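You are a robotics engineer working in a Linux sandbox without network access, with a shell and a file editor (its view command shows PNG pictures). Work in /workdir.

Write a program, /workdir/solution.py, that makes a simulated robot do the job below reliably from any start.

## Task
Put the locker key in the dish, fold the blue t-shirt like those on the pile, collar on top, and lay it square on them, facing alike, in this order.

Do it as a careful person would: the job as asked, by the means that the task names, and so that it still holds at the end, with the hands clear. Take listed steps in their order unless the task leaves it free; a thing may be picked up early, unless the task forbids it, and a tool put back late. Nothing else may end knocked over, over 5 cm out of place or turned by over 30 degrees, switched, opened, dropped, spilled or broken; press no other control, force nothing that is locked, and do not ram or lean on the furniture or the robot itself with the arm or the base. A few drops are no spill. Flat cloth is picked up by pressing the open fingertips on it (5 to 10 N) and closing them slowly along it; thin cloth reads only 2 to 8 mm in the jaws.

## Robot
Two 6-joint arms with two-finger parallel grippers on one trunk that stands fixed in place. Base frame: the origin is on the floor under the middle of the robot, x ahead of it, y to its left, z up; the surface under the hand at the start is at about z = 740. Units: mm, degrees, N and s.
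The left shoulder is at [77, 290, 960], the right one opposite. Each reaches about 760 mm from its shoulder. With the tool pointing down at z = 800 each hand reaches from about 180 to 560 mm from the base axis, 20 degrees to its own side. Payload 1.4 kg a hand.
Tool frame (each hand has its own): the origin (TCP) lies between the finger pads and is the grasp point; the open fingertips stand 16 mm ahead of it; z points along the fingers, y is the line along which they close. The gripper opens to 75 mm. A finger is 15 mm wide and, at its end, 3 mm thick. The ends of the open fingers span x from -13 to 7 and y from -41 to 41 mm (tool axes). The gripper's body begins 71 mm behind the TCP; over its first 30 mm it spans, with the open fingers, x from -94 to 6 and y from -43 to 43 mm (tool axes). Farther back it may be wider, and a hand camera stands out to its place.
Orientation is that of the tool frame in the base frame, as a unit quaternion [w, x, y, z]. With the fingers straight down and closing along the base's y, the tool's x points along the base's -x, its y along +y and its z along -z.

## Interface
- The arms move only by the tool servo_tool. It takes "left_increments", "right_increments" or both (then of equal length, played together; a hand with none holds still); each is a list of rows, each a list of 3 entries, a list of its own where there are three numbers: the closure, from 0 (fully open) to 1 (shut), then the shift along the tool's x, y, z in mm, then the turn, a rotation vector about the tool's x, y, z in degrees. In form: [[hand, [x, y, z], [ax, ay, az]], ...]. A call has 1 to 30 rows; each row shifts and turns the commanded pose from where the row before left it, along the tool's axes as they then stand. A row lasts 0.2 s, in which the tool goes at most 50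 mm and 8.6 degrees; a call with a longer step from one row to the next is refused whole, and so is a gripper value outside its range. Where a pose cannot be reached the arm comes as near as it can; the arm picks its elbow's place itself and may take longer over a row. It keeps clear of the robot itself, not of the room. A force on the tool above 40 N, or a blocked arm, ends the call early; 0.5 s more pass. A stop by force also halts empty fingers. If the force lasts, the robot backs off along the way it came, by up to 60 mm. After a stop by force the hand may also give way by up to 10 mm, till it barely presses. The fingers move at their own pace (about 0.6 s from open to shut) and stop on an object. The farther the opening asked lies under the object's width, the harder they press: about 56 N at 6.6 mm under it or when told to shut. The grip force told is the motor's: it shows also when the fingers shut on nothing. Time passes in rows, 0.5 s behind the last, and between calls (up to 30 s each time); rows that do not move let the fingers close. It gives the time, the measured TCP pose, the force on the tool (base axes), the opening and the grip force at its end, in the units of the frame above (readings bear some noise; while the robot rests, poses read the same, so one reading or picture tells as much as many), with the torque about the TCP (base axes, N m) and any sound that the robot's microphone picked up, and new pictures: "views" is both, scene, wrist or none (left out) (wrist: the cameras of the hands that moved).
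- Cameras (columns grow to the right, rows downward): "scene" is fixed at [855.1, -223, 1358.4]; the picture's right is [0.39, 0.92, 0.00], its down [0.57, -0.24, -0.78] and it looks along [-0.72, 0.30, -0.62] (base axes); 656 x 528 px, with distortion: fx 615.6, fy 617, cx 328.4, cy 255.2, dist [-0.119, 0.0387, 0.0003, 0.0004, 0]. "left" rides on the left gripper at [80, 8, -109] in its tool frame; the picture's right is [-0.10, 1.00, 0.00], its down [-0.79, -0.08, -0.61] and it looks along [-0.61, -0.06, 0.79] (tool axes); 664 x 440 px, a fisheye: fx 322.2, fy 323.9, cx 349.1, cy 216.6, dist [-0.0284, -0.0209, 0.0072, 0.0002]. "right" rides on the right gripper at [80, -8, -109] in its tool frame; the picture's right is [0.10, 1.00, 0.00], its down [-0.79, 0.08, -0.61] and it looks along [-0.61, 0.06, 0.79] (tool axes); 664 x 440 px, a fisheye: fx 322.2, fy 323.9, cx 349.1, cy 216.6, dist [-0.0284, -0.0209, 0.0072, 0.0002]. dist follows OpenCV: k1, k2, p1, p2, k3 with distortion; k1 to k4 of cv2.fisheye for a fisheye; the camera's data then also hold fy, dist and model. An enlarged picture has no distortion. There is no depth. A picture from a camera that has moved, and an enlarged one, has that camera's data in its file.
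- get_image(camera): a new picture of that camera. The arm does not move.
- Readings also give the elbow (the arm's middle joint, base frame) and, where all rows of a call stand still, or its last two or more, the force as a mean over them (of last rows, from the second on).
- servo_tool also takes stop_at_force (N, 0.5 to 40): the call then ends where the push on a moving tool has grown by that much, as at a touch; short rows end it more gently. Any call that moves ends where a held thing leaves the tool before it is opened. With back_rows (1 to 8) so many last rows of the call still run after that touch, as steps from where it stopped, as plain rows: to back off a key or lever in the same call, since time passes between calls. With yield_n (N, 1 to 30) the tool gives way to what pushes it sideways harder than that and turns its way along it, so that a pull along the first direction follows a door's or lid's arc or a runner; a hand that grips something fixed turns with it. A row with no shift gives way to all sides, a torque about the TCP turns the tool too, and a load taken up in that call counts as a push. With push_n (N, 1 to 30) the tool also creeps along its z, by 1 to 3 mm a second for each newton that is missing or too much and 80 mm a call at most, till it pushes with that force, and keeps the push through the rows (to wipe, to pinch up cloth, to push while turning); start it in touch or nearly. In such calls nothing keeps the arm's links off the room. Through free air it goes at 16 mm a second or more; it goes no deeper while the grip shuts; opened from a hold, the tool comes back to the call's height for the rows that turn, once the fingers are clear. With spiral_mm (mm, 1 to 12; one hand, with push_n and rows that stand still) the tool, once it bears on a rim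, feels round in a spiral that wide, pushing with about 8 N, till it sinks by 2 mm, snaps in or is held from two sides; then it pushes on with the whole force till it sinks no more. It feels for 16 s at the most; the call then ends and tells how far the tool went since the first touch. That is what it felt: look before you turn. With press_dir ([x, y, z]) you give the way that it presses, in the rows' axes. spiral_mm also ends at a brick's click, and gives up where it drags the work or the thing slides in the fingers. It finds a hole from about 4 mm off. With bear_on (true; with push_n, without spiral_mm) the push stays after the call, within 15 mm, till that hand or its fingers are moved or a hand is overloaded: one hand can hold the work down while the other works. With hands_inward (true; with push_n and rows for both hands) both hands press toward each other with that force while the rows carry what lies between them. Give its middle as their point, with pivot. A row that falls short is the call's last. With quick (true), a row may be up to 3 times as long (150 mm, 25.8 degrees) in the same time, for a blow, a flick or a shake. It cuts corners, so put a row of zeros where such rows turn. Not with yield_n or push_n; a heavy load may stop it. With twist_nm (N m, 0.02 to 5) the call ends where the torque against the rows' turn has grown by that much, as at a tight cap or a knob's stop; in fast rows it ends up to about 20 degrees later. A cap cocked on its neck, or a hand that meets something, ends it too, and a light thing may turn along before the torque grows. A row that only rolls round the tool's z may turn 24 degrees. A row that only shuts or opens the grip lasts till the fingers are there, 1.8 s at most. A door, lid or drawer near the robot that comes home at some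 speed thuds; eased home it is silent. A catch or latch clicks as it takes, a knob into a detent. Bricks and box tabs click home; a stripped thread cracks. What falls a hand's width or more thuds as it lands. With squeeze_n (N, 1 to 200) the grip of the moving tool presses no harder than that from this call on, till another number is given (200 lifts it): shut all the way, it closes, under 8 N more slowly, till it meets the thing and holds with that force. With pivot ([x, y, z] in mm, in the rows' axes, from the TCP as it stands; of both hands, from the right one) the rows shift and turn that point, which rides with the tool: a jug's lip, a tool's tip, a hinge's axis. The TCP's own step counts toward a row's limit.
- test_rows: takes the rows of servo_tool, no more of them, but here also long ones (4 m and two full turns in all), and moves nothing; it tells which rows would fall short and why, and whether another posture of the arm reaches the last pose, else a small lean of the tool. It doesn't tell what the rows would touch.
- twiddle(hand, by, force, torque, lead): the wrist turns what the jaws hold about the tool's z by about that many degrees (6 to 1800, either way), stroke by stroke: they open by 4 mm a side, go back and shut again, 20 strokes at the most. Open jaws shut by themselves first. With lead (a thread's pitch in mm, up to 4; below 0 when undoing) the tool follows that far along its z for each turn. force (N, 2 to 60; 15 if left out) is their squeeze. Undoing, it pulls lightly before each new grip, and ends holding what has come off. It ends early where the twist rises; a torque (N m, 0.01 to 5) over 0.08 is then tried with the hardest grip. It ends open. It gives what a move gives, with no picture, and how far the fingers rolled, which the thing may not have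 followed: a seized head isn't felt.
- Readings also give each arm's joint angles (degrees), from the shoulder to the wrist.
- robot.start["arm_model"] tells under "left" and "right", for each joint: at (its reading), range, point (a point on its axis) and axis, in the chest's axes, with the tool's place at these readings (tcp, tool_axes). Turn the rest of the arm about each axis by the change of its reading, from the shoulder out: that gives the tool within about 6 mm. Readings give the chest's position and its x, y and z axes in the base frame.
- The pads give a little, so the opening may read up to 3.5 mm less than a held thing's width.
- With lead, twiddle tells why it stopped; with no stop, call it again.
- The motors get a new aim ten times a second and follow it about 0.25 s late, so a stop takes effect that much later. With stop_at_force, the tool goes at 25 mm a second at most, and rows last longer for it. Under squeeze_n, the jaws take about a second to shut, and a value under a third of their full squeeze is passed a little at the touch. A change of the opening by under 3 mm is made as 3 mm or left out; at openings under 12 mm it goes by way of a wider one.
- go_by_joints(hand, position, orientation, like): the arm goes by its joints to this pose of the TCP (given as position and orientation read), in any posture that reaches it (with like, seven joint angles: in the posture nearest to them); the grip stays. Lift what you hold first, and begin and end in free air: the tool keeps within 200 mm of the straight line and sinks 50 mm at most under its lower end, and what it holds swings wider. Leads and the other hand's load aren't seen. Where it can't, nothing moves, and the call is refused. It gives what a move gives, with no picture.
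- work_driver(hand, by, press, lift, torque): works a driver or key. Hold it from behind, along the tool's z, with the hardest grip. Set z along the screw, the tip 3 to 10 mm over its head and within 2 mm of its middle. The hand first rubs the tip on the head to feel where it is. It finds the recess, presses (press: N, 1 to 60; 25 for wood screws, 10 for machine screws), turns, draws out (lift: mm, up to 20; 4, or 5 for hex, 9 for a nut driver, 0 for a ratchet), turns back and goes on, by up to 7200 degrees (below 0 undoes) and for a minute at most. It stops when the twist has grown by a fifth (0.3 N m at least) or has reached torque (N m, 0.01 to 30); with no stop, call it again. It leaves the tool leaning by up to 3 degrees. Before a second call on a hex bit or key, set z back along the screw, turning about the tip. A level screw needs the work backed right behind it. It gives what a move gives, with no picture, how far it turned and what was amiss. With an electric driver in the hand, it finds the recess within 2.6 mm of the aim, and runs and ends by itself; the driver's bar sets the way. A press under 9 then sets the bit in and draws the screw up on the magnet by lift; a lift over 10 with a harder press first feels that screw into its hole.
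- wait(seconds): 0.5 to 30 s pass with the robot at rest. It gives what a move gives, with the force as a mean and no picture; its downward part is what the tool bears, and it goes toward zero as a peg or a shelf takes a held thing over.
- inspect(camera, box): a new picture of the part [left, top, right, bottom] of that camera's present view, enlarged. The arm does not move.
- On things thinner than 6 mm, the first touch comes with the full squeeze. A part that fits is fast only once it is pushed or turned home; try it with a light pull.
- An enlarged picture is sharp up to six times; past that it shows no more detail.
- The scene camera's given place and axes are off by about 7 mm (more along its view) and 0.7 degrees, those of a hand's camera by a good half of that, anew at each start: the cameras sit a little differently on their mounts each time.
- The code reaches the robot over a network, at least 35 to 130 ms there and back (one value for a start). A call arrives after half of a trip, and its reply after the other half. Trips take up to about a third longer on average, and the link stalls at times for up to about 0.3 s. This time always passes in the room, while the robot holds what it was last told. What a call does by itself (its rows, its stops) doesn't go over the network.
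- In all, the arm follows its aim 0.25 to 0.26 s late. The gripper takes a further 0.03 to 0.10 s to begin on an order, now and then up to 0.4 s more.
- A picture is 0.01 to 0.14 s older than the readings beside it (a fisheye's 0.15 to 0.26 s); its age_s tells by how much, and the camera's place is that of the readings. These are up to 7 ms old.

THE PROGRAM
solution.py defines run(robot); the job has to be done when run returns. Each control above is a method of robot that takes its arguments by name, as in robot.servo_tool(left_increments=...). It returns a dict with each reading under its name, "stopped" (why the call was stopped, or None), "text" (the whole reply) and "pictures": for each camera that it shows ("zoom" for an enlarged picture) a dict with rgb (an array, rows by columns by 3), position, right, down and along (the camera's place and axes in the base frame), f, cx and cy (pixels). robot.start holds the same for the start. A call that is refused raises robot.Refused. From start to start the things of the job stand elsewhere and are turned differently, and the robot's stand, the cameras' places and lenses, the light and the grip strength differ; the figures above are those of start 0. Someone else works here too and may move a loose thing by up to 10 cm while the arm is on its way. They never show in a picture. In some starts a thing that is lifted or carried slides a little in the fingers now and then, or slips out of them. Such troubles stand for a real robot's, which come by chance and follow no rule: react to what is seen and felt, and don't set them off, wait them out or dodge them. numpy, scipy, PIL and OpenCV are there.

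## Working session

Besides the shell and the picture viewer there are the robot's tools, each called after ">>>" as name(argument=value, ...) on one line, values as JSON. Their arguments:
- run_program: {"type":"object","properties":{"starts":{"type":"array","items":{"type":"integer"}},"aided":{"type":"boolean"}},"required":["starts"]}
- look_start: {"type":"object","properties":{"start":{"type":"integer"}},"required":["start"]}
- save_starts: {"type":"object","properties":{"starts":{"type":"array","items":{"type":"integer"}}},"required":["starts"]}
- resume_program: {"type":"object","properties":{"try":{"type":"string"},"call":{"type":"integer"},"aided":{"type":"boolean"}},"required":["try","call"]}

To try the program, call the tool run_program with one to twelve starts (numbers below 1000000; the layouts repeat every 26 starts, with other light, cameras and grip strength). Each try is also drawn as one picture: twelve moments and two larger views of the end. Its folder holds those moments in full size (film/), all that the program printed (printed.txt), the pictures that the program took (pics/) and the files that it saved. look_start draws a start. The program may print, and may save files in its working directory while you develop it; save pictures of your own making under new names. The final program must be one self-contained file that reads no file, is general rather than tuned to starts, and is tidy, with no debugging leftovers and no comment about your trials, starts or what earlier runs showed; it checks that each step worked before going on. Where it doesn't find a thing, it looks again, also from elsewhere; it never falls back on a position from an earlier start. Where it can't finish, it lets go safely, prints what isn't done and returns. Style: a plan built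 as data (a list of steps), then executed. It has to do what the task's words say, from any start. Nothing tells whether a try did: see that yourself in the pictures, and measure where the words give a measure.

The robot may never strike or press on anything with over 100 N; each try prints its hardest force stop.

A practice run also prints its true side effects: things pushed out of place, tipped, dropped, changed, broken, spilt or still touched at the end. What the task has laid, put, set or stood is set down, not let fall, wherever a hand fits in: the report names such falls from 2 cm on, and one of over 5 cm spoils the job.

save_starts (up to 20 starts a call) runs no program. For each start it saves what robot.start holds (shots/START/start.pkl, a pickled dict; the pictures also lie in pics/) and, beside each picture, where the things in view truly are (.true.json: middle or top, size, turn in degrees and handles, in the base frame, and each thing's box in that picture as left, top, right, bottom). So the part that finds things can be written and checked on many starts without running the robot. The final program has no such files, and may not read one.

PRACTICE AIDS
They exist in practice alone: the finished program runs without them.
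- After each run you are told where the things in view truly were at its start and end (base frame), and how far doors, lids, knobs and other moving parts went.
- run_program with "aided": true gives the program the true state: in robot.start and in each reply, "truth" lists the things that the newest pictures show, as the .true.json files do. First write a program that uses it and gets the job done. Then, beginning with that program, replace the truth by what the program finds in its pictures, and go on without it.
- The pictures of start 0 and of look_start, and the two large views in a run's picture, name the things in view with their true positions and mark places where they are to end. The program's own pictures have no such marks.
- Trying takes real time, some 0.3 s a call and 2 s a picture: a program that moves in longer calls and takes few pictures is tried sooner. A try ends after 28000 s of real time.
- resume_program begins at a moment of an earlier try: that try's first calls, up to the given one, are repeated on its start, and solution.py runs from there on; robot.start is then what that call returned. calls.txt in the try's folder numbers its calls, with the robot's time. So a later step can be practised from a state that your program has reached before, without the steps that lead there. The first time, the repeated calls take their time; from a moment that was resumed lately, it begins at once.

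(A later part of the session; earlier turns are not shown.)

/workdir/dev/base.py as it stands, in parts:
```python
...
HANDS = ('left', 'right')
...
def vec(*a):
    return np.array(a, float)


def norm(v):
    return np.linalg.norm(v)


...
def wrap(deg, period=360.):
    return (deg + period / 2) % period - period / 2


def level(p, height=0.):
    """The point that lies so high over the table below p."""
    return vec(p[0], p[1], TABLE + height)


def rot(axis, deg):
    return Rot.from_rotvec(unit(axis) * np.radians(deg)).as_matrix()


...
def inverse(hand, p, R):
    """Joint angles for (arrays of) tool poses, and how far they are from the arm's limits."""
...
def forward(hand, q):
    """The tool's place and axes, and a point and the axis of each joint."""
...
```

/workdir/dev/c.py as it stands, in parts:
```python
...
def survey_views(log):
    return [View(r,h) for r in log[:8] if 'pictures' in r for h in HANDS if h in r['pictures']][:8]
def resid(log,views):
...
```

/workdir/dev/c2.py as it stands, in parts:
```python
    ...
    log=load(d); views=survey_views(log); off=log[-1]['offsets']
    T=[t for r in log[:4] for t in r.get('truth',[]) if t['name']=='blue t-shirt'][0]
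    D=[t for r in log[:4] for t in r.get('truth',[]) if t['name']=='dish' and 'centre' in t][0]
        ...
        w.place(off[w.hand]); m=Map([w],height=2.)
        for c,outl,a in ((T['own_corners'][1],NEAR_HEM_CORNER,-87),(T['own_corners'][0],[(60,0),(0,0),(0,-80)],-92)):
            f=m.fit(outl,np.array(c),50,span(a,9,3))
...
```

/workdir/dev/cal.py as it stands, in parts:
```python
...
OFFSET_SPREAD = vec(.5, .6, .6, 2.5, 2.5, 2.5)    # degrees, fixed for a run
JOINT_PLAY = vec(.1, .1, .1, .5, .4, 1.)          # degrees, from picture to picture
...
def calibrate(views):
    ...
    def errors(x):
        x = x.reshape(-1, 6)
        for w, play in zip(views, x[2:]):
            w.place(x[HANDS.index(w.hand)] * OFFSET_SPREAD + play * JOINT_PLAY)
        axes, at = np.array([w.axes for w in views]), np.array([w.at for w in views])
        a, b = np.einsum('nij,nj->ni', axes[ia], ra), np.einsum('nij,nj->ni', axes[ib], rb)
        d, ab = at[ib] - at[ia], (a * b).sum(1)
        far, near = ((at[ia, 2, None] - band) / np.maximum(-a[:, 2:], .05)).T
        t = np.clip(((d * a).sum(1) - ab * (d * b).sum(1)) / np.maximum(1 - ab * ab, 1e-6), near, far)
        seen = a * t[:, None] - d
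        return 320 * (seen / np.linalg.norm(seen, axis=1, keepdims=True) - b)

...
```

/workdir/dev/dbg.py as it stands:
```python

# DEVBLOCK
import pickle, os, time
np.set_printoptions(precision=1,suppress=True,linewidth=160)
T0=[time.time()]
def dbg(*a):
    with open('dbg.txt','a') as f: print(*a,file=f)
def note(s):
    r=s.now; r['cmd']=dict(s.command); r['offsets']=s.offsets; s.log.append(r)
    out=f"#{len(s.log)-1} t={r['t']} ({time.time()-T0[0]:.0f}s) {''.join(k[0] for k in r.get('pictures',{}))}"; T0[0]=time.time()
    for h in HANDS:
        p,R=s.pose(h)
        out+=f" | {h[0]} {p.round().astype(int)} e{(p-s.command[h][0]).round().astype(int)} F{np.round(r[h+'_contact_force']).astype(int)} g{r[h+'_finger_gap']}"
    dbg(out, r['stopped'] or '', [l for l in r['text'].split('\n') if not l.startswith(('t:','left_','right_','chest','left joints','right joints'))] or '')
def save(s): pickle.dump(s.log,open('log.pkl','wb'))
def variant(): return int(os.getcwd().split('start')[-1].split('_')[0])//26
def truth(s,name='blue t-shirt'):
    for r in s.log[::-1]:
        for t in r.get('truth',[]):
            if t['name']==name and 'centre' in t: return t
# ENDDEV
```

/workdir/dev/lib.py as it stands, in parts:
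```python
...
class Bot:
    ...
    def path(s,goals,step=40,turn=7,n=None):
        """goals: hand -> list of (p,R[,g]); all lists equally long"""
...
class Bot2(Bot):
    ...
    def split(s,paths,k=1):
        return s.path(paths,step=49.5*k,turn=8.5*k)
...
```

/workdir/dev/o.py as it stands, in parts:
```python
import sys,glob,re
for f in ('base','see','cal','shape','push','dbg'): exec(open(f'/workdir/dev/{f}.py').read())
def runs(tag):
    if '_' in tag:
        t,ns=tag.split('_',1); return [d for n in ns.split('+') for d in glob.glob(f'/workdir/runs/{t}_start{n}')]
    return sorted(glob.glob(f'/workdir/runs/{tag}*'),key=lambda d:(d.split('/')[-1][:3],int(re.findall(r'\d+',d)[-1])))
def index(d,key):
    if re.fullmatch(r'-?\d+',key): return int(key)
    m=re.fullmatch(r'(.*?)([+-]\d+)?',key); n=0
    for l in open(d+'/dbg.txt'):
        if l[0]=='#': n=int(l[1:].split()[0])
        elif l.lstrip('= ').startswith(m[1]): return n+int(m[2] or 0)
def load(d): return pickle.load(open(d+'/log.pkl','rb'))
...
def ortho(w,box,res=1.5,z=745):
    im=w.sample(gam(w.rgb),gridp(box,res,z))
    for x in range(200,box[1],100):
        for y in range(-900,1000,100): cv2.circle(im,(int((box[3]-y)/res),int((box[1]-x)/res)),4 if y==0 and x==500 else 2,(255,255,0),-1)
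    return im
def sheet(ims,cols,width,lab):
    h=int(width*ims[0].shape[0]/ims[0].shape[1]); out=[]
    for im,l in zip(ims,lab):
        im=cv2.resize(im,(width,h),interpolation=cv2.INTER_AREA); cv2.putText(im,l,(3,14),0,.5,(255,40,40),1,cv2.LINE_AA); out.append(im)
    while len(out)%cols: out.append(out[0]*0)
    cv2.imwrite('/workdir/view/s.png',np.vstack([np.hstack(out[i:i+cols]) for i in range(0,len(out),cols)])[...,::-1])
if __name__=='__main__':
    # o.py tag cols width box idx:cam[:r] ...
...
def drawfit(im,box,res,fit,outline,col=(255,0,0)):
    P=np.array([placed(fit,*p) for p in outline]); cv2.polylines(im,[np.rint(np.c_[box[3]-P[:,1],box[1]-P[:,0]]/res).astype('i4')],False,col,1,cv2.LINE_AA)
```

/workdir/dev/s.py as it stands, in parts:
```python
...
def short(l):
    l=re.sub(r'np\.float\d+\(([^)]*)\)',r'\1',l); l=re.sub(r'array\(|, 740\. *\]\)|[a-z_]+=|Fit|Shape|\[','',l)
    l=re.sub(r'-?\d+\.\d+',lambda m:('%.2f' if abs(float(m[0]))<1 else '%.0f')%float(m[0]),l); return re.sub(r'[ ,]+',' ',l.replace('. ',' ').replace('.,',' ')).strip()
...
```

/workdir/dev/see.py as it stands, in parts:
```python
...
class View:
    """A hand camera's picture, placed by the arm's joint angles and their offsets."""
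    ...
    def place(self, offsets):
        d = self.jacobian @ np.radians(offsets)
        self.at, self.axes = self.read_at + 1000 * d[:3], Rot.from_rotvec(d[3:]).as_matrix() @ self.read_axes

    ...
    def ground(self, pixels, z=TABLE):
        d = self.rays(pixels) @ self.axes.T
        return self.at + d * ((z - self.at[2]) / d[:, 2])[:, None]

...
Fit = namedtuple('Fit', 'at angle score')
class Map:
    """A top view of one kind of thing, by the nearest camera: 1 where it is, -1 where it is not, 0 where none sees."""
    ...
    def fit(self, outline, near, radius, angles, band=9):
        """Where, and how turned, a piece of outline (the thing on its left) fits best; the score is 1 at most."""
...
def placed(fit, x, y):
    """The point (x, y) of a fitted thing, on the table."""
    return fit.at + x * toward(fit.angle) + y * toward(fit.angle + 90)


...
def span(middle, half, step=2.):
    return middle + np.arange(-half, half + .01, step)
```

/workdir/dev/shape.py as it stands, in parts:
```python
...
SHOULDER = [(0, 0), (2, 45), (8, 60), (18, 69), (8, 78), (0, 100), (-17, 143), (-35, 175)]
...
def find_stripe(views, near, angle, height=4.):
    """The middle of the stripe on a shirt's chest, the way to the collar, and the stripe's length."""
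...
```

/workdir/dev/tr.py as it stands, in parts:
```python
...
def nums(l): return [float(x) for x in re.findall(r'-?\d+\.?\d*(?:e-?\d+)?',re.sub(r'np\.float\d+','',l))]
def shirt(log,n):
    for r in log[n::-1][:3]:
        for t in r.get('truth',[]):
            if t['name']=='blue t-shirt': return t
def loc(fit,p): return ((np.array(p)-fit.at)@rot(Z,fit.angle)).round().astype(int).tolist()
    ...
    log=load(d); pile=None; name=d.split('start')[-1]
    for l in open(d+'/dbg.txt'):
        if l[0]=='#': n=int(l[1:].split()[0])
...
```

```bash
cd /workdir; cat > dev/c3.py <<'E'
import sys; sys.path.insert(0,'/workdir/dev')
from o import *
data=pickle.load(open('/workdir/dev/cal.pkl','rb'))
def mk(ds):
    out=[]
    for d in ds: w=View.__new__(View); w.__dict__.update(d); out.append(w)
    return out
def solve(views,pairs,obs=None,prior=None,band=(740,805),S=OFFSET_SPREAD,P=JOINT_PLAY,floor=1.5):
    ia,ib,ra,rb=(np.array(c) for c in zip(*pairs)); band=vec(*band)
    def geo(x):
        x=x.reshape(-1,6)
        for w,play in zip(views,x[2:]): w.place(x[HANDS.index(w.hand)]*S+play*P)
        axes,at=np.array([w.axes for w in views]),np.array([w.at for w in views])
        a,b=np.einsum('nij,nj->ni',axes[ia],ra),np.einsum('nij,nj->ni',axes[ib],rb)
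        d,ab=at[ib]-at[ia],(a*b).sum(1)
        t=((d*a).sum(1)-ab*(d*b).sum(1))/np.maximum(1-ab*ab,1e-6)
        return at[ia],a,b,d,t,ab
    def errors(x):
        A,a,b,d,t,ab=geo(x)
        bd=band if prior is None else prior(A+a*((A[:,2]-760)/-a[:,2])[:,None]) 
        far,near=((A[:,2,None]-bd)/np.maximum(-a[:,2:],.05)).T
        seen=a*np.clip(t,near,far)[:,None]-d
        e=320*(seen/np.linalg.norm(seen,axis=1,keepdims=True)-b)
        if obs: e=np.vstack([e]+[np.tile((views[i].ground(p,c[2])[0]-c)/3,(3,1)) for i,c,p,_ in obs])
        return e
    x=np.zeros(6*(2+len(views)))
    for soft in (30,20,10,5,3,2,1.5,1.5):
        e=errors(x); weight=1/(1+(e*e).sum(1,keepdims=True)/soft**2)/max(floor,soft/4)
        if obs: weight[len(ia):]=1
        J=np.array([((errors(x+1e-3*d)-e)*weight).ravel()*1e3 for d in np.eye(len(x))]).T
        x=x-np.linalg.solve(J.T@J+np.eye(len(x)),J.T@(e*weight).ravel()+x)
    A,a,b,d,t,ab=geo(x); seen=a*t[:,None]-d
    good=(np.linalg.norm(320*(seen/np.linalg.norm(seen,axis=1,keepdims=True)-b),axis=1)<1.2)&(ab<.96)
    return {h:x[6*i:6*i+6]*S for i,h in enumerate(HANDS)},(A+a*t[:,None])[good],x[12:].reshape(-1,6)*P
def report(name,offs):
    E=[];T={h:[] for h in HANDS}
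    for (d,ds,_,obs,touch,pairs),off in zip(data,offs):
        views=mk(ds)
        for i,c,p,_ in obs:
            w=views[i]; w.place(off[w.hand])
            if i>=2: E.append(np.r_[(w.ground(p,c[2])[0]-c)[:2],2 if c[2]>745 else int(c[0]>500)])
        for h,q,p,o in touch:
            R=Rot.from_quat(np.roll(o,-1)).as_matrix(); p,R=forward(h,inverse(h,p,R)[0]+off[h])[:2]
            T[h].append(min((p+R@vec(x,0,16))[2] for x in (-8,7))-740)
    E=np.array(E); O=np.array([[o[h] for h in HANDS] for o in offs])
    print(name,*['%s %s±%s'%('NFD'[k],E[E[:,2]==k,:2].mean(0),E[E[:,2]==k,:2].std(0)) for k in range(3)],*['z %.1f±%.1f'%(np.mean(T[h]),np.std(T[h])) for h in HANDS],'J4',O[:,:,3].mean(0))
if __name__=='__main__':
    report('now',[x[2] for x in data]); report('zero',[{h:np.zeros(6) for h in HANDS} for x in data])
    R=[solve(mk(x[1]),x[5],x[3],band=(700,850)) for x in data]; report('truth',[r[0] for r in R])
    O=np.array([[r[0][h] for h in HANDS] for r in R]); print(O.mean(0),O.std(0)); print(np.mean([r[2] for r in R],0), np.std([r[2] for r in R],0).mean(0))
    pickle.dump([r[0] for r in R],open('/workdir/dev/true_off.pkl','wb'))
    im=np.full((700,1100,3),255,'u1'); H=[]
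    for r,x in zip(R,data):
        N=[o[1] for o in x[3] if o[1][0]<500 and o[1][2]<745][0]
        for p in r[1]:
            q=p-N; H.append(q[1:]+[0,2]); c=cv2.applyColorMap(np.uint8([[np.clip((p[2]-730)/80*255,0,255)]]),cv2.COLORMAP_JET)[0,0]
            cv2.circle(im,(int(200-q[1]*.85),int(560-q[0]*.85)),1,c.tolist(),-1)
    cv2.imwrite('/workdir/view/a.png',im); H=np.array(H)
    for y in range(200,-1000,-100):
        m=(H[:,0]<y)&(H[:,0]>y-100)
        if m.sum()>10: print(y,m.sum(),np.percentile(H[m,1],[5,25,50,75,95]))
E
python3 dev/c3.py
```

```text
now N [-6.8 -0.3]±[6.5 8. ] F [-19.4  -5.6]±[10.5  8.7] D [-6.5  2. ]±[7.5 8.8] z 2.7±3.0 z 7.4±2.9 J4 [1.5 1.4]
zero N [11.   5.6]±[20.2 33.5] F [ 3.1 -1.4]±[36.5 32.2] D [11.  6.]±[25.  35.3] z 2.8±2.9 z 4.4±4.3 J4 [0. 0.]
truth N [ 1.1 -3. ]±[ 3.8 12.4] F [-3.8 -0.3]±[ 7.9 11. ] D [2.3 3.6]±[ 5.1 12.2] z 6.3±5.8 z 11.4±5.6 J4 [1.2 0.7]
[[-0.4 -0.2 -0.3  1.2 -0.2  0.8]
 [ 0.2 -0.6 -0.3  0.7  0.1 -1. ]] [[0.3 0.7 0.3 0.8 1.1 1.7]
 [0.4 0.7 0.4 1.5 1.2 1.9]]
[[ 0.   0.   0.  -0.2  0.  -0. ]
 [-0.   0.  -0.  -0.1  0.3  0.2]
 [-0.  -0.   0.   0.2  0.1 -0. ]
 [-0.  -0.   0.   0.1  0.4 -0.3]
 [-0.  -0.  -0.  -0.   0.2 -0.2]
 [ 0.  -0.  -0.  -0.1 -0.1 -0.4]
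 [-0.  -0.  -0.   0.  -0.3  0.4]
 [ 0.  -0.  -0.   0.  -0.5  0.4]] [0.  0.  0.  0.3 0.3 0.3]
200 57 [-5.3  6.7 14.5 21.1 30.9]
100 92 [-6.5  0.8  9.6 17.6 28.9]
0 167 [-5.3 -1.9  2.6  8.  22.3]
-100 150 [-2.   7.9 15.3 22.5 33.9]
-200 278 [-0.1 13.2 20.2 28.7 42.5]
-300 362 [ 2.7 16.7 24.8 34.6 55.2]
-400 826 [ 8.  20.1 32.8 52.8 66.4]
-500 194 [ 3.  18.2 34.7 40.4 55.8]
-600 1711 [31.9 36.7 41.2 47.8 54.4]
-700 791 [29.8 34.7 39.  46.1 54.5]
-800 47 [20.4 31.7 36.8 43.8 49.5]
```

View /workdir/view/a.png

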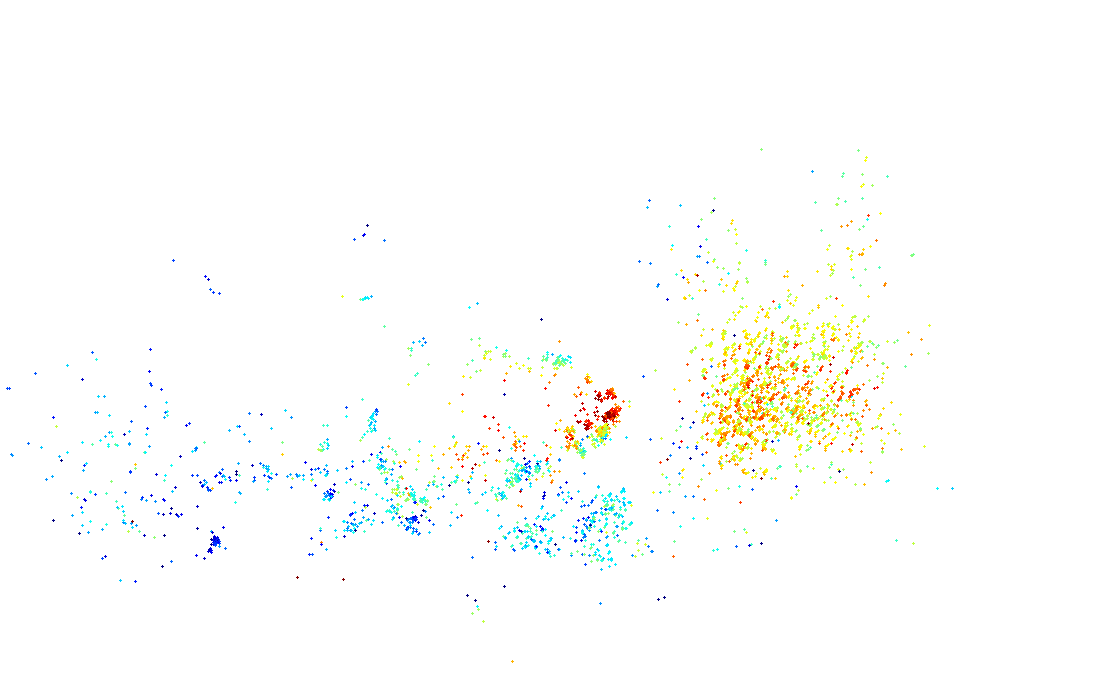

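```bash
cd /workdir; cat > dev/c4.py <<'E'
import sys; sys.path.insert(0,'/workdir/dev')
from c3 import *
def pr(pile,left,mid=(740,805)):
    def f(p): return np.where(p[:,1:2]<-365,vec(*pile),np.where(p[:,1:2]>200,vec(*left),vec(*mid)))
    return f
S=OFFSET_SPREAD;P=JOINT_PLAY
for name,k in eval(sys.argv[1]).items():
    report(name,[solve(mk(x[1]),x[5],**k)[0] for x in data])
E
export OMP_NUM_THREADS=1; python3 dev/c4.py "dict(wide=dict(band=(720,820)),pile=dict(prior=pr((777,780),(740,765))),pile2=dict(prior=pr((772,780),(735,765))),floor3=dict(floor=3),pf3=dict(floor=3,prior=pr((777,780),(740,765))))" > /tmp/a & python3 dev/c4.py "dict(tight=dict(S=vec(.3,.3,.3,2.5,2.5,2.5)),ptight=dict(S=vec(.3,.3,.3,2.5,2.5,2.5),prior=pr((777,780),(740,765))),play=dict(P=vec(.05,.05,.05,.25,.25,.4)),play2=dict(P=vec(.2,.2,.2,.8,.8,1)),pplay=dict(P=vec(.05,.05,.05,.25,.25,.4),prior=pr((777,780),(740,765))))"; wait; cat /tmp/a
```

```text
tight N [-6.9  0.4]±[6.6 8.3] F [-19.9  -4.4]±[10.7  9.4] D [-6.6  2.6]±[7.5 9.5] z 2.3±2.3 z 5.5±2.1 J4 [1.4 1.2]
ptight N [-5.9 -1.6]±[6.7 8.2] F [-18.2  -6.9]±[10.7  9.6] D [-5.4  0.3]±[7.4 8.9] z 2.1±2.3 z 6.3±2.3 J4 [1.3 1.2]
play N [-7.  -0.2]±[6.5 8.3] F [-19.2  -4.1]±[9.9 9.6] D [-6.4  2.8]±[7.7 8.8] z 3.3±3.6 z 7.8±3.2 J4 [1.6 1.4]
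play2 N [-5.5  0.4]±[5.6 8.6] F [-17.2  -3.9]±[9.8 9.3] D [-5.1  2.8]±[ 6.7 10.2] z 2.2±3.0 z 7.4±2.9 J4 [1.3 1.2]
pplay N [-6.8 -1.1]±[6.7 8.3] F [-18.9  -5.7]±[9.8 9.7] D [-6.1  1.6]±[7.7 8.6] z 3.0±3.7 z 8.4±3.2 J4 [1.5 1.5]
wide N [-6.3 -0.6]±[6.3 8.5] F [-19.7  -4.8]±[10.3  9.9] D [-6.   1.4]±[7.2 9. ] z 1.6±3.2 z 5.3±2.8 J4 [1.4 1.2]
pile N [-5.9 -1.1]±[6.5 8.1] F [-17.9  -6.2]±[10.2  9.6] D [-5.3  1. ]±[7.2 9. ] z 1.9±3.0 z 7.9±3.1 J4 [1.3 1.3]
pile2 N [-5.9 -0.7]±[6.5 8. ] F [-18.3  -5.5]±[10.1  9.6] D [-5.5  1.5]±[7.3 8.9] z 1.7±3.0 z 7.1±2.9 J4 [1.3 1.3]
floor3 N [-6.  -0.3]±[6.5 8.3] F [-18.8  -4.8]±[10.2  9. ] D [-5.5  2.1]±[7.2 8.3] z 2.5±2.5 z 5.7±2.4 J4 [1.4 1.2]
pf3 N [-6.2 -1.6]±[6.7 8.5] F [-18.9  -7.5]±[10.4  9.4] D [-5.6  0.2]±[7.4 8.3] z 2.5±2.5 z 6.7±2.5 J4 [1.4 1.3]
```

```bash
cd /workdir; cat > dev/t6.py <<'E'
import sys; sys.path.insert(0,'/workdir/dev')
from tr import *
ims=[];lab=[];box=(520,760,-140,380)
NECK=[(x,-y) for x,y in SHOULDER[5:0:-1]]+SHOULDER[:6]
for d in runs('021')+runs('022'):
    n=index(d,'half '); 
    if n is None: continue
    log=load(d); r=log[n] if 'pictures' in log[n] and 'left' in log[n]['pictures'] else log[n-1]
    views=[View(r,h,r['offsets'][h]) for h in HANDS]; top=Map(views,height=6.)
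    v=nums([l for l in open(d+'/dbg.txt') if l.startswith('half ')][0]); s=Fit(vec(v[0],v[1],740),(v[3]+v[5])/2,1)
    f=top.fit(NECK,placed(s,196,0),36,span(s.angle,12,3),6); t=shirt(log,n)
    tops=[Map([w],height=6.).fit(NECK,placed(s,196,0),36,span(s.angle,12,3),6) for w in views]
    print(d.split('start')[-1],loc(s,f.at)[:2],'%.2f'%f.score,'truth',loc(s,t['neck'])[:2],[(loc(s,g.at)[:2],round(g.score,2)) for g in tops],loc(s,find_stripe(views[:1],s.at,s.angle,8).at)[:2],loc(s,find_stripe(views[1:],s.at,s.angle,8).at)[:2])
    im=ortho(views[0],box,1.5,746); drawfit(im,box,1.5,tops[0],NECK); ims.append(im); lab.append(d.split('start')[-1])
sheet(ims,5,346,lab)
E
python3 dev/t6.py; cp view/s.png view/a.png
```

```text
3 [200, 10] 0.67 truth [211, -4] [([200, 10], 0.67), ([203, 0], 0.65)] [0, 0] [1, 7]
26 [203, 4] 0.63 truth [211, 5] [([203, 4], 0.63), ([204, -2], 0.67)] [0, 0] [-3, 1]
59 [203, 4] 0.62 truth [223, -5] [([203, 4], 0.62), ([215, -1], 0.62)] [0, 0] [4, 1]
89 [200, 10] 0.60 truth [224, 18] [([200, 10], 0.6), ([198, 16], 0.64)] [0, 0] [-4, 10]
117 [192, 20] 0.63 truth [203, -10] [([192, 20], 0.63), ([203, -10], 0.6)] [0, 0] [5, 11]
146 [199, 2] 0.60 truth [225, 22] [([199, 2], 0.6), ([210, -3], 0.64)] [0, 0] [7, -2]
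174 [201, 7] 0.64 truth [225, -6] [([201, 7], 0.64), ([205, -13], 0.61)] [0, 0] [0, -12]
204 [226, -18] 0.49 truth [206, 22] [([226, -16], 0.5), ([226, -6], 0.47)] [0, 0] [0, 19]
232 [200, 2] 0.65 truth [228, -4] [([200, 2], 0.65), ([204, -24], 0.64)] [0, 0] [4, -16]
238 [226, 38] 0.41 truth [222, 34] [([226, 38], 0.41), ([213, 27], 0.42)] [0, -4] [-13, 83]
275 [209, 1] 0.59 truth [236, -4] [([209, 1], 0.59), ([221, 2], 0.58)] [0, 0] [4, 1]
294 [208, 24] 0.54 truth [221, 7] [([208, 24], 0.54), ([203, 7], 0.54)] [0, 0] [-4, -21]
1 [193, 10] 0.64 truth [227, 8] [([193, 10], 0.64), ([198, -22], 0.64)] [0, 0] [2, -21]
28 [197, 10] 0.63 truth [226, -18] [([197, 10], 0.63), ([207, -11], 0.59)] [0, 0] [8, -8]
57 [190, 13] 0.69 truth [220, 13] [([190, 13], 0.69), ([196, 10], 0.62)] [0, 0] [3, -5]
114 [196, 10] 0.61 truth [211, 14] [([196, 10], 0.61), ([200, 7], 0.65)] [0, 0] [1, 2]
142 [206, 1] 0.71 truth [217, 5] [([206, 1], 0.71), ([202, -9], 0.56)] [0, 0] [-2, -3]
170 [203, 15] 0.58 truth [222, 14] [([203, 15], 0.58), ([207, -20], 0.6)] [0, 0] [9, -24]
227 [201, 5] 0.59 truth [205, 17] [([201, 5], 0.59), ([197, -3], 0.62)] [0, 0] [-4, -8]
254 [192, 12] 0.60 truth [208, 10] [([192, 12], 0.6), ([196, 10], 0.64)] [0, 0] [3, -14]
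309 [199, -2] 0.60 truth [219, -12] [([199, -4], 0.6), ([201, -18], 0.65)] [0, 0] [0, -4]
```

View /workdir/view/a.png

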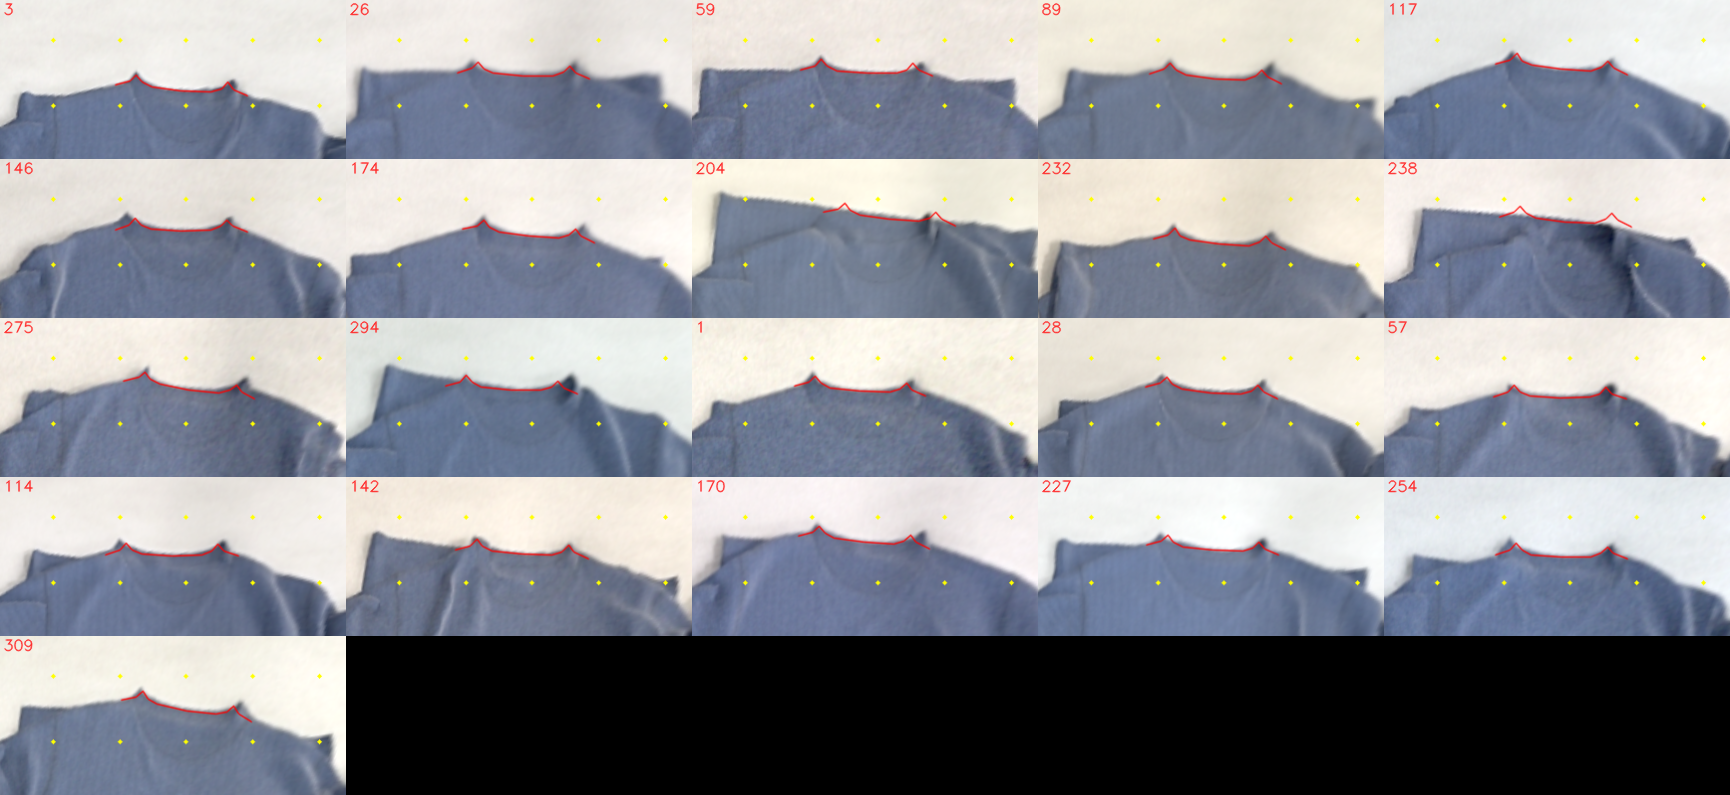

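```bash
cd /workdir; cat > dev/tr.py <<'E'
import sys; sys.path.insert(0,'/workdir/dev')
from o import *
def nums(l): return [float(x) for x in re.findall(r'-?\d+\.?\d*(?:e-?\d+)?',re.sub(r'np\.float\d+','',l))]
def shirt(log,n):
    for r in log[n::-1][:3]:
        for t in r.get('truth',[]):
            if t['name']=='blue t-shirt': return t
def upper(log,n):
    for r in log[n::-1]:
        for t in r.get('truth',[]):
            if t['name'].startswith('folded') and t['centre'][2]>760:
                f=Fit(level(t['centre']),wrap(t['yaw']+90+30,180)-30,1); return f._replace(at=placed(f,*SHIFT))
SHIFT=(0,0)
def loc(fit,p): return ((np.array(p)-fit.at)@rot(Z,fit.angle)).round().astype(int).tolist()
def j(x): return str(x).replace(' ','').replace('],[',' ').replace('[','').replace(']','')
if __name__=='__main__':
  for d in runs(sys.argv[1]):
    log=load(d); pile=None; name=d.split('start')[-1]
    for l in open(d+'/dbg.txt'):
        if l[0]=='#': n=int(l[1:].split()[0])
        if l.startswith('mark'):
            v=nums(l); m=Fit(vec(v[0],v[1],740),v[3],1); pile=upper(log,n)
            if 'm' in sys.argv[2]: print(name,'mark',loc(pile,m.at)[:2],round(m.angle-pile.angle,1))
        if l.startswith('=='): step=l.split()[1]
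        if l.startswith('half ') and 'h' in sys.argv[2]:
            v=nums(l); s=Fit(vec(v[0],v[1],740),v[3],1); t=shirt(log,n)
            print(name,'half hem',j([loc(s,p)[:2] for p in t['own_corners'][:2]]),'neck',j(loc(s,t['neck'])[:2]),'box',j([loc(s,p)[:2] for p in t['corners'][:2]]))
        if l.startswith('lay') and 'l' in sys.argv[2] or l.startswith('laid') and 'f' in sys.argv[2] and pile:
            t=shirt(log,n)
            if t: print(name,l[:5].strip(),j([loc(pile,p)[:2] for p in t['corners']]),'| neck',j(loc(pile,t['neck'])),'| top',int(t['top_z']-779),'hem',j([loc(pile,p)[0] for p in t['own_corners'][:2]]))
            if l.startswith('laid'): pile=None
E
python3 dev/tr.py 022 mf
```

```text
1 mark [-64, -6] 0.5
1 laid -230,115 -180,-125 159,-124 152,125 | neck 163,-1,41 | top 65 hem -85,-170
28 mark [-55, 2] 2.1
28 laid -173,124 -172,-129 151,-140 148,134 | neck 155,-22,41 | top 47 hem 126,100
57 mark [-50, 2] 0.6
57 laid -179,130 -178,-125 154,-126 157,126 | neck 165,4,41 | top 38 hem 107,121
114 mark [-50, -3] 0.2
114 laid -178,114 -185,-124 148,-132 145,132 | neck 163,-3,41 | top 53 hem 73,80
142 mark [-65, -12] 0.8
142 laid -161,123 -182,-113 133,-136 138,114 | neck 142,-10,41 | top 50 hem 59,74
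170 mark [-66, -13] 1.4
170 laid -181,130 -191,-130 139,-136 136,129 | neck 150,0,41 | top 39 hem 122,99
227 mark [-57, -10] -0.7
227 laid -240,85 -196,-122 124,-139 123,113 | neck 137,-10,41 | top 82 hem -101,-204
254 mark [-45, 10] 0.5
254 laid -216,113 -160,-127 153,-127 180,84 | neck 166,7,41 | top 87 hem -106,-200
309 mark [-61, -2] 1.0
309 laid -170,116 -175,-140 139,-153 146,122 | neck 153,-38,41 | top 41 hem 140,113
```

```bash
cd /workdir; wc -l dev/*.py; cat dev/mk.sh; cat dev/base.py
```

```text
    39 dev/ba.py
    41 dev/ba2.py
   293 dev/base.py
    27 dev/c.py
    32 dev/c2.py
    61 dev/c3.py
     8 dev/c4.py
    63 dev/cal.py
    43 dev/chain.py
    21 dev/dbg.py
     9 dev/e1.py
    24 dev/e10.py
    26 dev/e11.py
    24 dev/e2.py
    15 dev/e3.py
    21 dev/e4.py
    24 dev/e5.py
    30 dev/e6.py
    28 dev/e7.py
    26 dev/e8.py
    16 dev/e9.py
    41 dev/fake.py
   334 dev/job.py
   291 dev/job_019.py
   323 dev/job_021.py
   264 dev/job_strip.py
    29 dev/kin.py
   186 dev/lib.py
    17 dev/mont.py
    25 dev/mos.py
    44 dev/o.py
    28 dev/ortho0.py
    95 dev/push.py
    55 dev/push_019.py
    92 dev/push_021.py
     8 dev/s.py
    29 dev/search.py
   164 dev/see.py
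    93 dev/shape.py
    18 dev/show.py
    17 dev/t.py
    17 dev/t2.py
     8 dev/t3.py
    10 dev/t4.py
    12 dev/t5.py
    15 dev/t6.py
    31 dev/tr.py
    30 dev/v.py
    38 dev/x.py
  3185 total
#!/bin/bash
cd /workdir; cat dev/base.py dev/see.py dev/cal.py dev/shape.py dev/push.py dev/dbg.py "$@" > solution.py; python3 -m py_compile solution.py; date
import functools
import itertools
import re
from collections import namedtuple

import cv2
import numpy as np
from scipy.spatial.transform import Rotation as Rot

HANDS = ('left', 'right')
SIDE = {'left': 1, 'right': -1}
TABLE = 740.
X, Y, Z = np.eye(3)
DOWN = np.diag([-1., 1, -1])


# ---------------------------------------------------------------- geometry
def vec(*a):
    return np.array(a, float)


def norm(v):
    return np.linalg.norm(v)


def unit(v):
    return np.asarray(v, float) / (norm(v) + 1e-12)


def toward(deg):
    return vec(np.cos(np.radians(deg)), np.sin(np.radians(deg)), 0)


def heading(v):
    return np.degrees(np.arctan2(v[1], v[0]))


def wrap(deg, period=360.):
    return (deg + period / 2) % period - period / 2


def level(p, height=0.):
    """The point that lies so high over the table below p."""
    return vec(p[0], p[1], TABLE + height)


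def rot(axis, deg):
    return Rot.from_rotvec(unit(axis) * np.radians(deg)).as_matrix()


def turn_between(R0, R1):
    return np.degrees(Rot.from_matrix(R0.T @ R1).as_rotvec())


def slerp(R0, R1, t):
    return R0 @ Rot.from_rotvec(np.radians(turn_between(R0, R1)) * t).as_matrix()


# ---------------------------------------------------------------- the arms' kinematics
LOW, HIGH = vec(-148, -88, 2, -85, 5, -116), vec(173, 118, 175, 85, 175, 116)
STIFFNESS = vec(78, 78, 78, 35, 13, 13)      # N m per radian
TIP = 12.                                    # cloth is held this far ahead of the TCP


def inverse(hand, p, R):
    """Joint angles for (arrays of) tool poses, and how far they are from the arm's limits."""
    def dot(a, b):
        return (a * b).sum(-1)
    s, x, z = SIDE[hand], R[..., 0], R[..., 2]
    w = p - 166.3 * z - 44 * x - vec(60, 300 * s, 960)
    az = np.arctan2(w[..., 1], w[..., 0])
    e = np.stack([np.cos(az), np.sin(az), 0 * az], -1)
    n = np.cross(Z, e)
    u = z - dot(z, n)[..., None] * n
    u = u / (np.linalg.norm(u, axis=-1, keepdims=True) + 1e-9)
    w = w - 74 * u
    r, up, upper, fore = dot(w, e) - 20, w[..., 2], 264., 252.24
    d = np.clip(np.hypot(r, up), 30, upper + fore - 1e-6)
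    a = np.arctan2(up, r) + np.arccos((upper ** 2 + d * d - fore ** 2) / (2 * upper * d))
    b = np.degrees(a - np.arccos(np.clip((d * d - upper ** 2 - fore ** 2) / (2 * upper * fore), -1, 1))) - 13.76
    x0 = np.cross(n, u)
    q = np.stack([-s * np.degrees(az), 90 - np.degrees(a), np.degrees(a) - b,
                  wrap(b - np.degrees(np.arctan2(u[..., 2], dot(u, e)))),
                  90 + s * np.degrees(np.arcsin(np.clip(dot(z, n), -1, 1))),
                  -s * np.degrees(np.arctan2(dot(x, np.cross(z, x0)), dot(x, x0)))], -1)
    return q, np.minimum(np.minimum(q - LOW, HIGH - q).min(-1), (upper + fore - np.hypot(r, up)) / 2)


def forward(hand, q):
    """The tool's place and axes, and a point and the axis of each joint."""
    s = SIDE[hand]
    points = [(60, 920), (80, 960), (80, 1224), (325, 1284), (325, 1210), (325, 1174)]
    R, t, axes = np.eye(3), np.zeros(3), []
    for (x, z), axis, deg in zip(points, (-s * Z, Y, Y, Y, s * X, s * Z), q - vec(0, 0, 90, 90, 90, 0)):
        p, step = vec(x, 300 * s, z), rot(axis, deg)
        axes.append((R @ p + t, R @ axis))
        R, t = R @ step, t + R @ (p - step @ p)
    return R @ vec(281, 300 * s, 1043.7) + t, R @ DOWN, axes


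def jacobian(hand, q, at):
    return np.array([np.r_[np.cross(axis, at - p) / 1000, axis] for p, axis in forward(hand, q)[2]]).T


def bearing(hand, p):
    """The heading of a point as seen from the arm's base."""
    return heading(p - vec(60, 300 * SIDE[hand], 0))


def tool_pose(tip, roll, lean):
    """The hand is turned by roll about the vertical; then its fingers lean the way of, and by, lean."""
    R = Rot.from_rotvec(np.radians(np.cross(lean, Z))).as_matrix() @ rot(Z, roll) @ DOWN
    return tip - TIP * R[..., 2], R


def reaching(hand, tip, roll, lean, way=None, spare=5.):
    """The lean nearest to the wanted one, along the given heading, at which the arm gets there."""
    more = np.arange(-40, 136, 2.)
    leans = lean + more[:, None] * toward(bearing(hand, tip) if way is None else way)
    room = inverse(hand, *tool_pose(tip, roll, leans))[1]
    good = room >= min(spare, room.max() - .3)
    return leans[good][np.argmin(abs(more[good]))]


def can_reach(hand, tip, roll, lean, spare=1.):
    return inverse(hand, *tool_pose(tip, roll, lean))[1] >= spare


def pressing(hand, p, R, force):
    """The command that makes the soft arm, held at this pose, exert that force with its fingertips."""
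    q = inverse(hand, p, R)[0]
    return forward(hand, q + np.degrees(force @ jacobian(hand, q, p + 16 * R[:, 2])[:3] / STIFFNESS))[:2]


# ---------------------------------------------------------------- moving
Way = namedtuple('Way', 'tip roll grip lean step', defaults=(None, None, np.zeros(3), 47.))


class Trouble(Exception):
    """A step did not come out as it should."""


class Arms:
    """Moves the fingertips through way points; keeps the commanded poses and the last readings."""

    def __init__(self, robot):
        self.robot, self.now = robot, robot.start
        self.offsets = {h: np.zeros(6) for h in HANDS}
        self.command = {h: self.pose(h) for h in HANDS}
        self.way = {h: Way(p + TIP * R[:, 2], 0., 0.) for h, (p, R) in self.command.items()}
        self.adrift = set()
        self.log = [robot.start]  # DEV

    def pose(self, hand):
        return np.array(self.now[hand + '_position']), \
            Rot.from_quat(np.roll(self.now[hand + '_orientation'], -1)).as_matrix()

    def gap(self, hand):
        return self.now[hand + '_finger_gap']

    def aim(self, hand, p, R):
        """The command that brings the hand truly to this pose."""
        return forward(hand, inverse(hand, p, R)[0] - self.offsets[hand])[:2]

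    def row(self, before, p, R, grip):
        p0, R0 = before[:2]
        return [float(np.clip(grip, 0, 1)), (R0.T @ (p - p0)).tolist(), turn_between(R0, R).tolist()]

    def clear(self, **ways):
        """Whether the arms can go through these way points and press at the last, without meeting anything of the robot."""
        call = {}
        for h, points in ways.items():
            poses = [tool_pose(w.tip, w.roll, reaching(h, w.tip, w.roll, w.lean)) for w in points]
            if min(inverse(h, *pose)[1] for pose in poses) < 1:
                return False
            poses = [self.command[h]] + [self.aim(h, *pose) for pose in poses + [pressing(h, *poses[-1], -7 * Z)]]
            call[h + '_increments'] = [self.row(a, *b, 0.) for a, b in zip(poses, poses[1:])]
        text = self.robot.test_rows(**call)['text']
        if 'fall short' in text: dbg('test', text[:150])  # DEV
        return 'would fall short' not in text

    def play(self, paths, **options):
        """Plays lists of (place, axes, closure), one entry a row; long steps are cut up."""
        rows = {h: [] for h in paths}
        last, pace = dict(self.command), 3 if options.get('quick') else 1
        for goals in zip(*paths.values()):
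            goals = {h: (*self.aim(h, p, R), grip) for h, (p, R, grip) in zip(paths, goals)}
            n = int(max(max(norm(g[0] - last[h][0]) / 49.5, norm(turn_between(last[h][1], g[1])) / 8.5)
                        for h, g in goals.items()) / pace) + 1
            for h, (p, R, grip) in goals.items():
                p0, R0 = last[h][:2]
                rows[h] += [(p0 + (p - p0) * k / n, slerp(R0, R, k / n), grip) for k in range(1, n + 1)]
            last = goals
        first, total, shortfalls = 0, len(next(iter(rows.values()))), 0
        while first < total:
            call, count = dict(options), min(30, total - first)
            call['views'] = options.get('views', 'none') if first + count == total else 'none'
            for h in rows:
                poses = [self.command[h]] + [r[:2] for r in rows[h][first:first + count]]
                call[h + '_increments'] = [self.row(a, *r) for a, r in zip(poses, rows[h][first:first + count])]
                if min(inverse(h, *p)[1] for p in poses) < 0: dbg('UNREACH', h, poses[-1][0])  # DEV
            self.now = self.robot.servo_tool(**call)
            short = re.search(r'out of reach.*?row (\d+)', self.now['text'])
            first += int(short[1]) if short else count
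            self.command.update({h: rows[h][first - 1][:2] for h in rows})
            note(self)  # DEV
            if short or self.now['stopped']:
                self.adrift.update(rows)
                shortfalls += 1
            if self.now['stopped'] or shortfalls > 3:
                for h in rows:
                    self.take_up(h)
                raise Trouble('the arm stopped: %s' % (self.now['stopped'] or 'out of reach'))

    def take_up(self, hand):
        """Goes on from where the hand is read to be."""
        self.command[hand] = self.pose(hand)
        p, R = forward(hand, inverse(hand, *self.command[hand])[0] + self.offsets[hand])[:2]
        lean = np.degrees(np.arccos(np.clip(-R[2, 2], -1, 1))) * unit(R[:, 2] * vec(1, 1, 0))
        ahead = bearing(hand, p)
        roll = ahead + wrap(heading((tool_pose(p, 0, lean)[1].T @ R)[:, 0] * vec(1, -1, 0)) - ahead)
        self.way[hand] = Way(p + TIP * R[:, 2], roll, 1. if self.gap(hand) < 9 else 1 - self.gap(hand) / 75, lean)

    def resync(self):
        """After a stop the commanded pose is known only roughly; a move by the joints makes it exact again."""
        for h in sorted(self.adrift):
            p, R = self.command[h]
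            dbg('resync', h, self.pose(h)[0] - p)  # DEV
            try:
                self.now = self.robot.go_by_joints(hand=h, position=p.tolist(), like=self.now[h + '_joint angles'],
                                                   orientation=np.roll(Rot.from_matrix(R).as_quat(), 1).tolist())
            except self.robot.Refused as e:
                dbg('refused', e)  # DEV
                continue
            note(self)  # DEV
            self.adrift.discard(h)

    def move(self, left=None, right=None, rest=0, settle=False, **options):
        """Both hands go through their way points in step; then they stand for some rows."""
        ways = {h: w if isinstance(w, list) else [w] for h, w in (('left', left), ('right', right)) if w}
        paths, here = {h: [] for h in ways}, {h: self.way[h] for h in ways}
        for i in range(max(map(len, ways.values()))):
            goal, n = {}, 1
            for h in ways:
                w, a = ways[h][min(i, len(ways[h]) - 1)], here[h]
                roll = a.roll if w.roll is None else w.roll
                goal[h] = b = Way(w.tip, roll, a.grip if w.grip is None else w.grip,
                                  reaching(h, w.tip, roll, w.lean))
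                swing = norm(turn_between(tool_pose(a.tip, a.roll, a.lean)[1], tool_pose(b.tip, b.roll, b.lean)[1]))
                n = max(n, int(np.ceil(max(norm(b.tip - a.tip) / w.step, swing / (23 if options.get('quick') else 7.8)))))
            for h in ways:
                for t in np.arange(1, n + 1) / n:
                    tip, roll, grip, lean = (a + (b - a) * t for a, b in zip(here[h][:4], goal[h][:4]))
                    if not can_reach(h, tip, roll, lean, 3):
                        lean = reaching(h, tip, roll, lean, spare=3.5)
                    paths[h].append((*tool_pose(tip, roll, lean), grip))
            here = goal
        if settle:      # the joints come home from one side, so that their play is always taken up alike
            for h, path in paths.items():
                before = forward(h, inverse(h, *path[-1][:2])[0] - vec(.6, 0, 0, 3, 3, 5))[:2]
                path += [(*before, path[-1][2])] * 2 + path[-1:]
        self.play({h: p + p[-1:] * rest for h, p in paths.items()}, **options)
        self.way.update(here)

    def shove(self, hand, ways, forces):
        """Takes one hand through close way points, exerting the given force at each."""
        poses = [tool_pose(w.tip, w.roll, reaching(hand, w.tip, w.roll, w.lean)) for w in ways]
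        self.play({hand: [(*pressing(hand, *pose, f), 1.) for pose, f in zip(poses, forces)]})
        self.way[hand] = ways[-1]._replace(lean=reaching(hand, *ways[-1][:2], ways[-1].lean))

    def pinch(self, left=None, right=None, force=6., **options):
        """Presses the open fingertips on the cloth at these way points and shuts them slowly."""
        ways, paths = {h: w for h, w in (('left', left), ('right', right)) if w}, {}
        for h, w in ways.items():
            a = self.way[h]
            (p0, R0), grip = tool_pose(a.tip, a.roll, a.lean), a.grip
            p, R = tool_pose(w.tip + 4 * Z, w.roll, w.lean)
            q, S = pressing(h, p, R, -force * Z)
            paths[h] = [(p0 + (p + 12 * Z - p0) * t, slerp(R0, R, t), grip) for t in (1 / 3, 2 / 3, 1)] \
                + [(p + (q - p) * t, slerp(R, S, t), grip) for t in (0, .5, 1)] \
                + [(q + 1.2 * Z * (k % 2 == 0), S, min(1, grip + (1 - grip) * k / 5)) for k in range(7)]
        self.play(paths, **options)
        self.way.update({h: w._replace(grip=1.) for h, w in ways.items()})


def upright(hand, spot, roll, grip=None):
    """A way point at which both fingertips stand level, with as little lean as the reach allows."""
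    side = roll if abs(wrap(bearing(hand, spot) - roll)) < 90 else roll + 180
    return Way(spot, roll, grip, reaching(hand, spot, roll, np.zeros(3), side))


def raised(way, height, **changes):
    return way._replace(tip=way.tip + height * Z, **changes)
```

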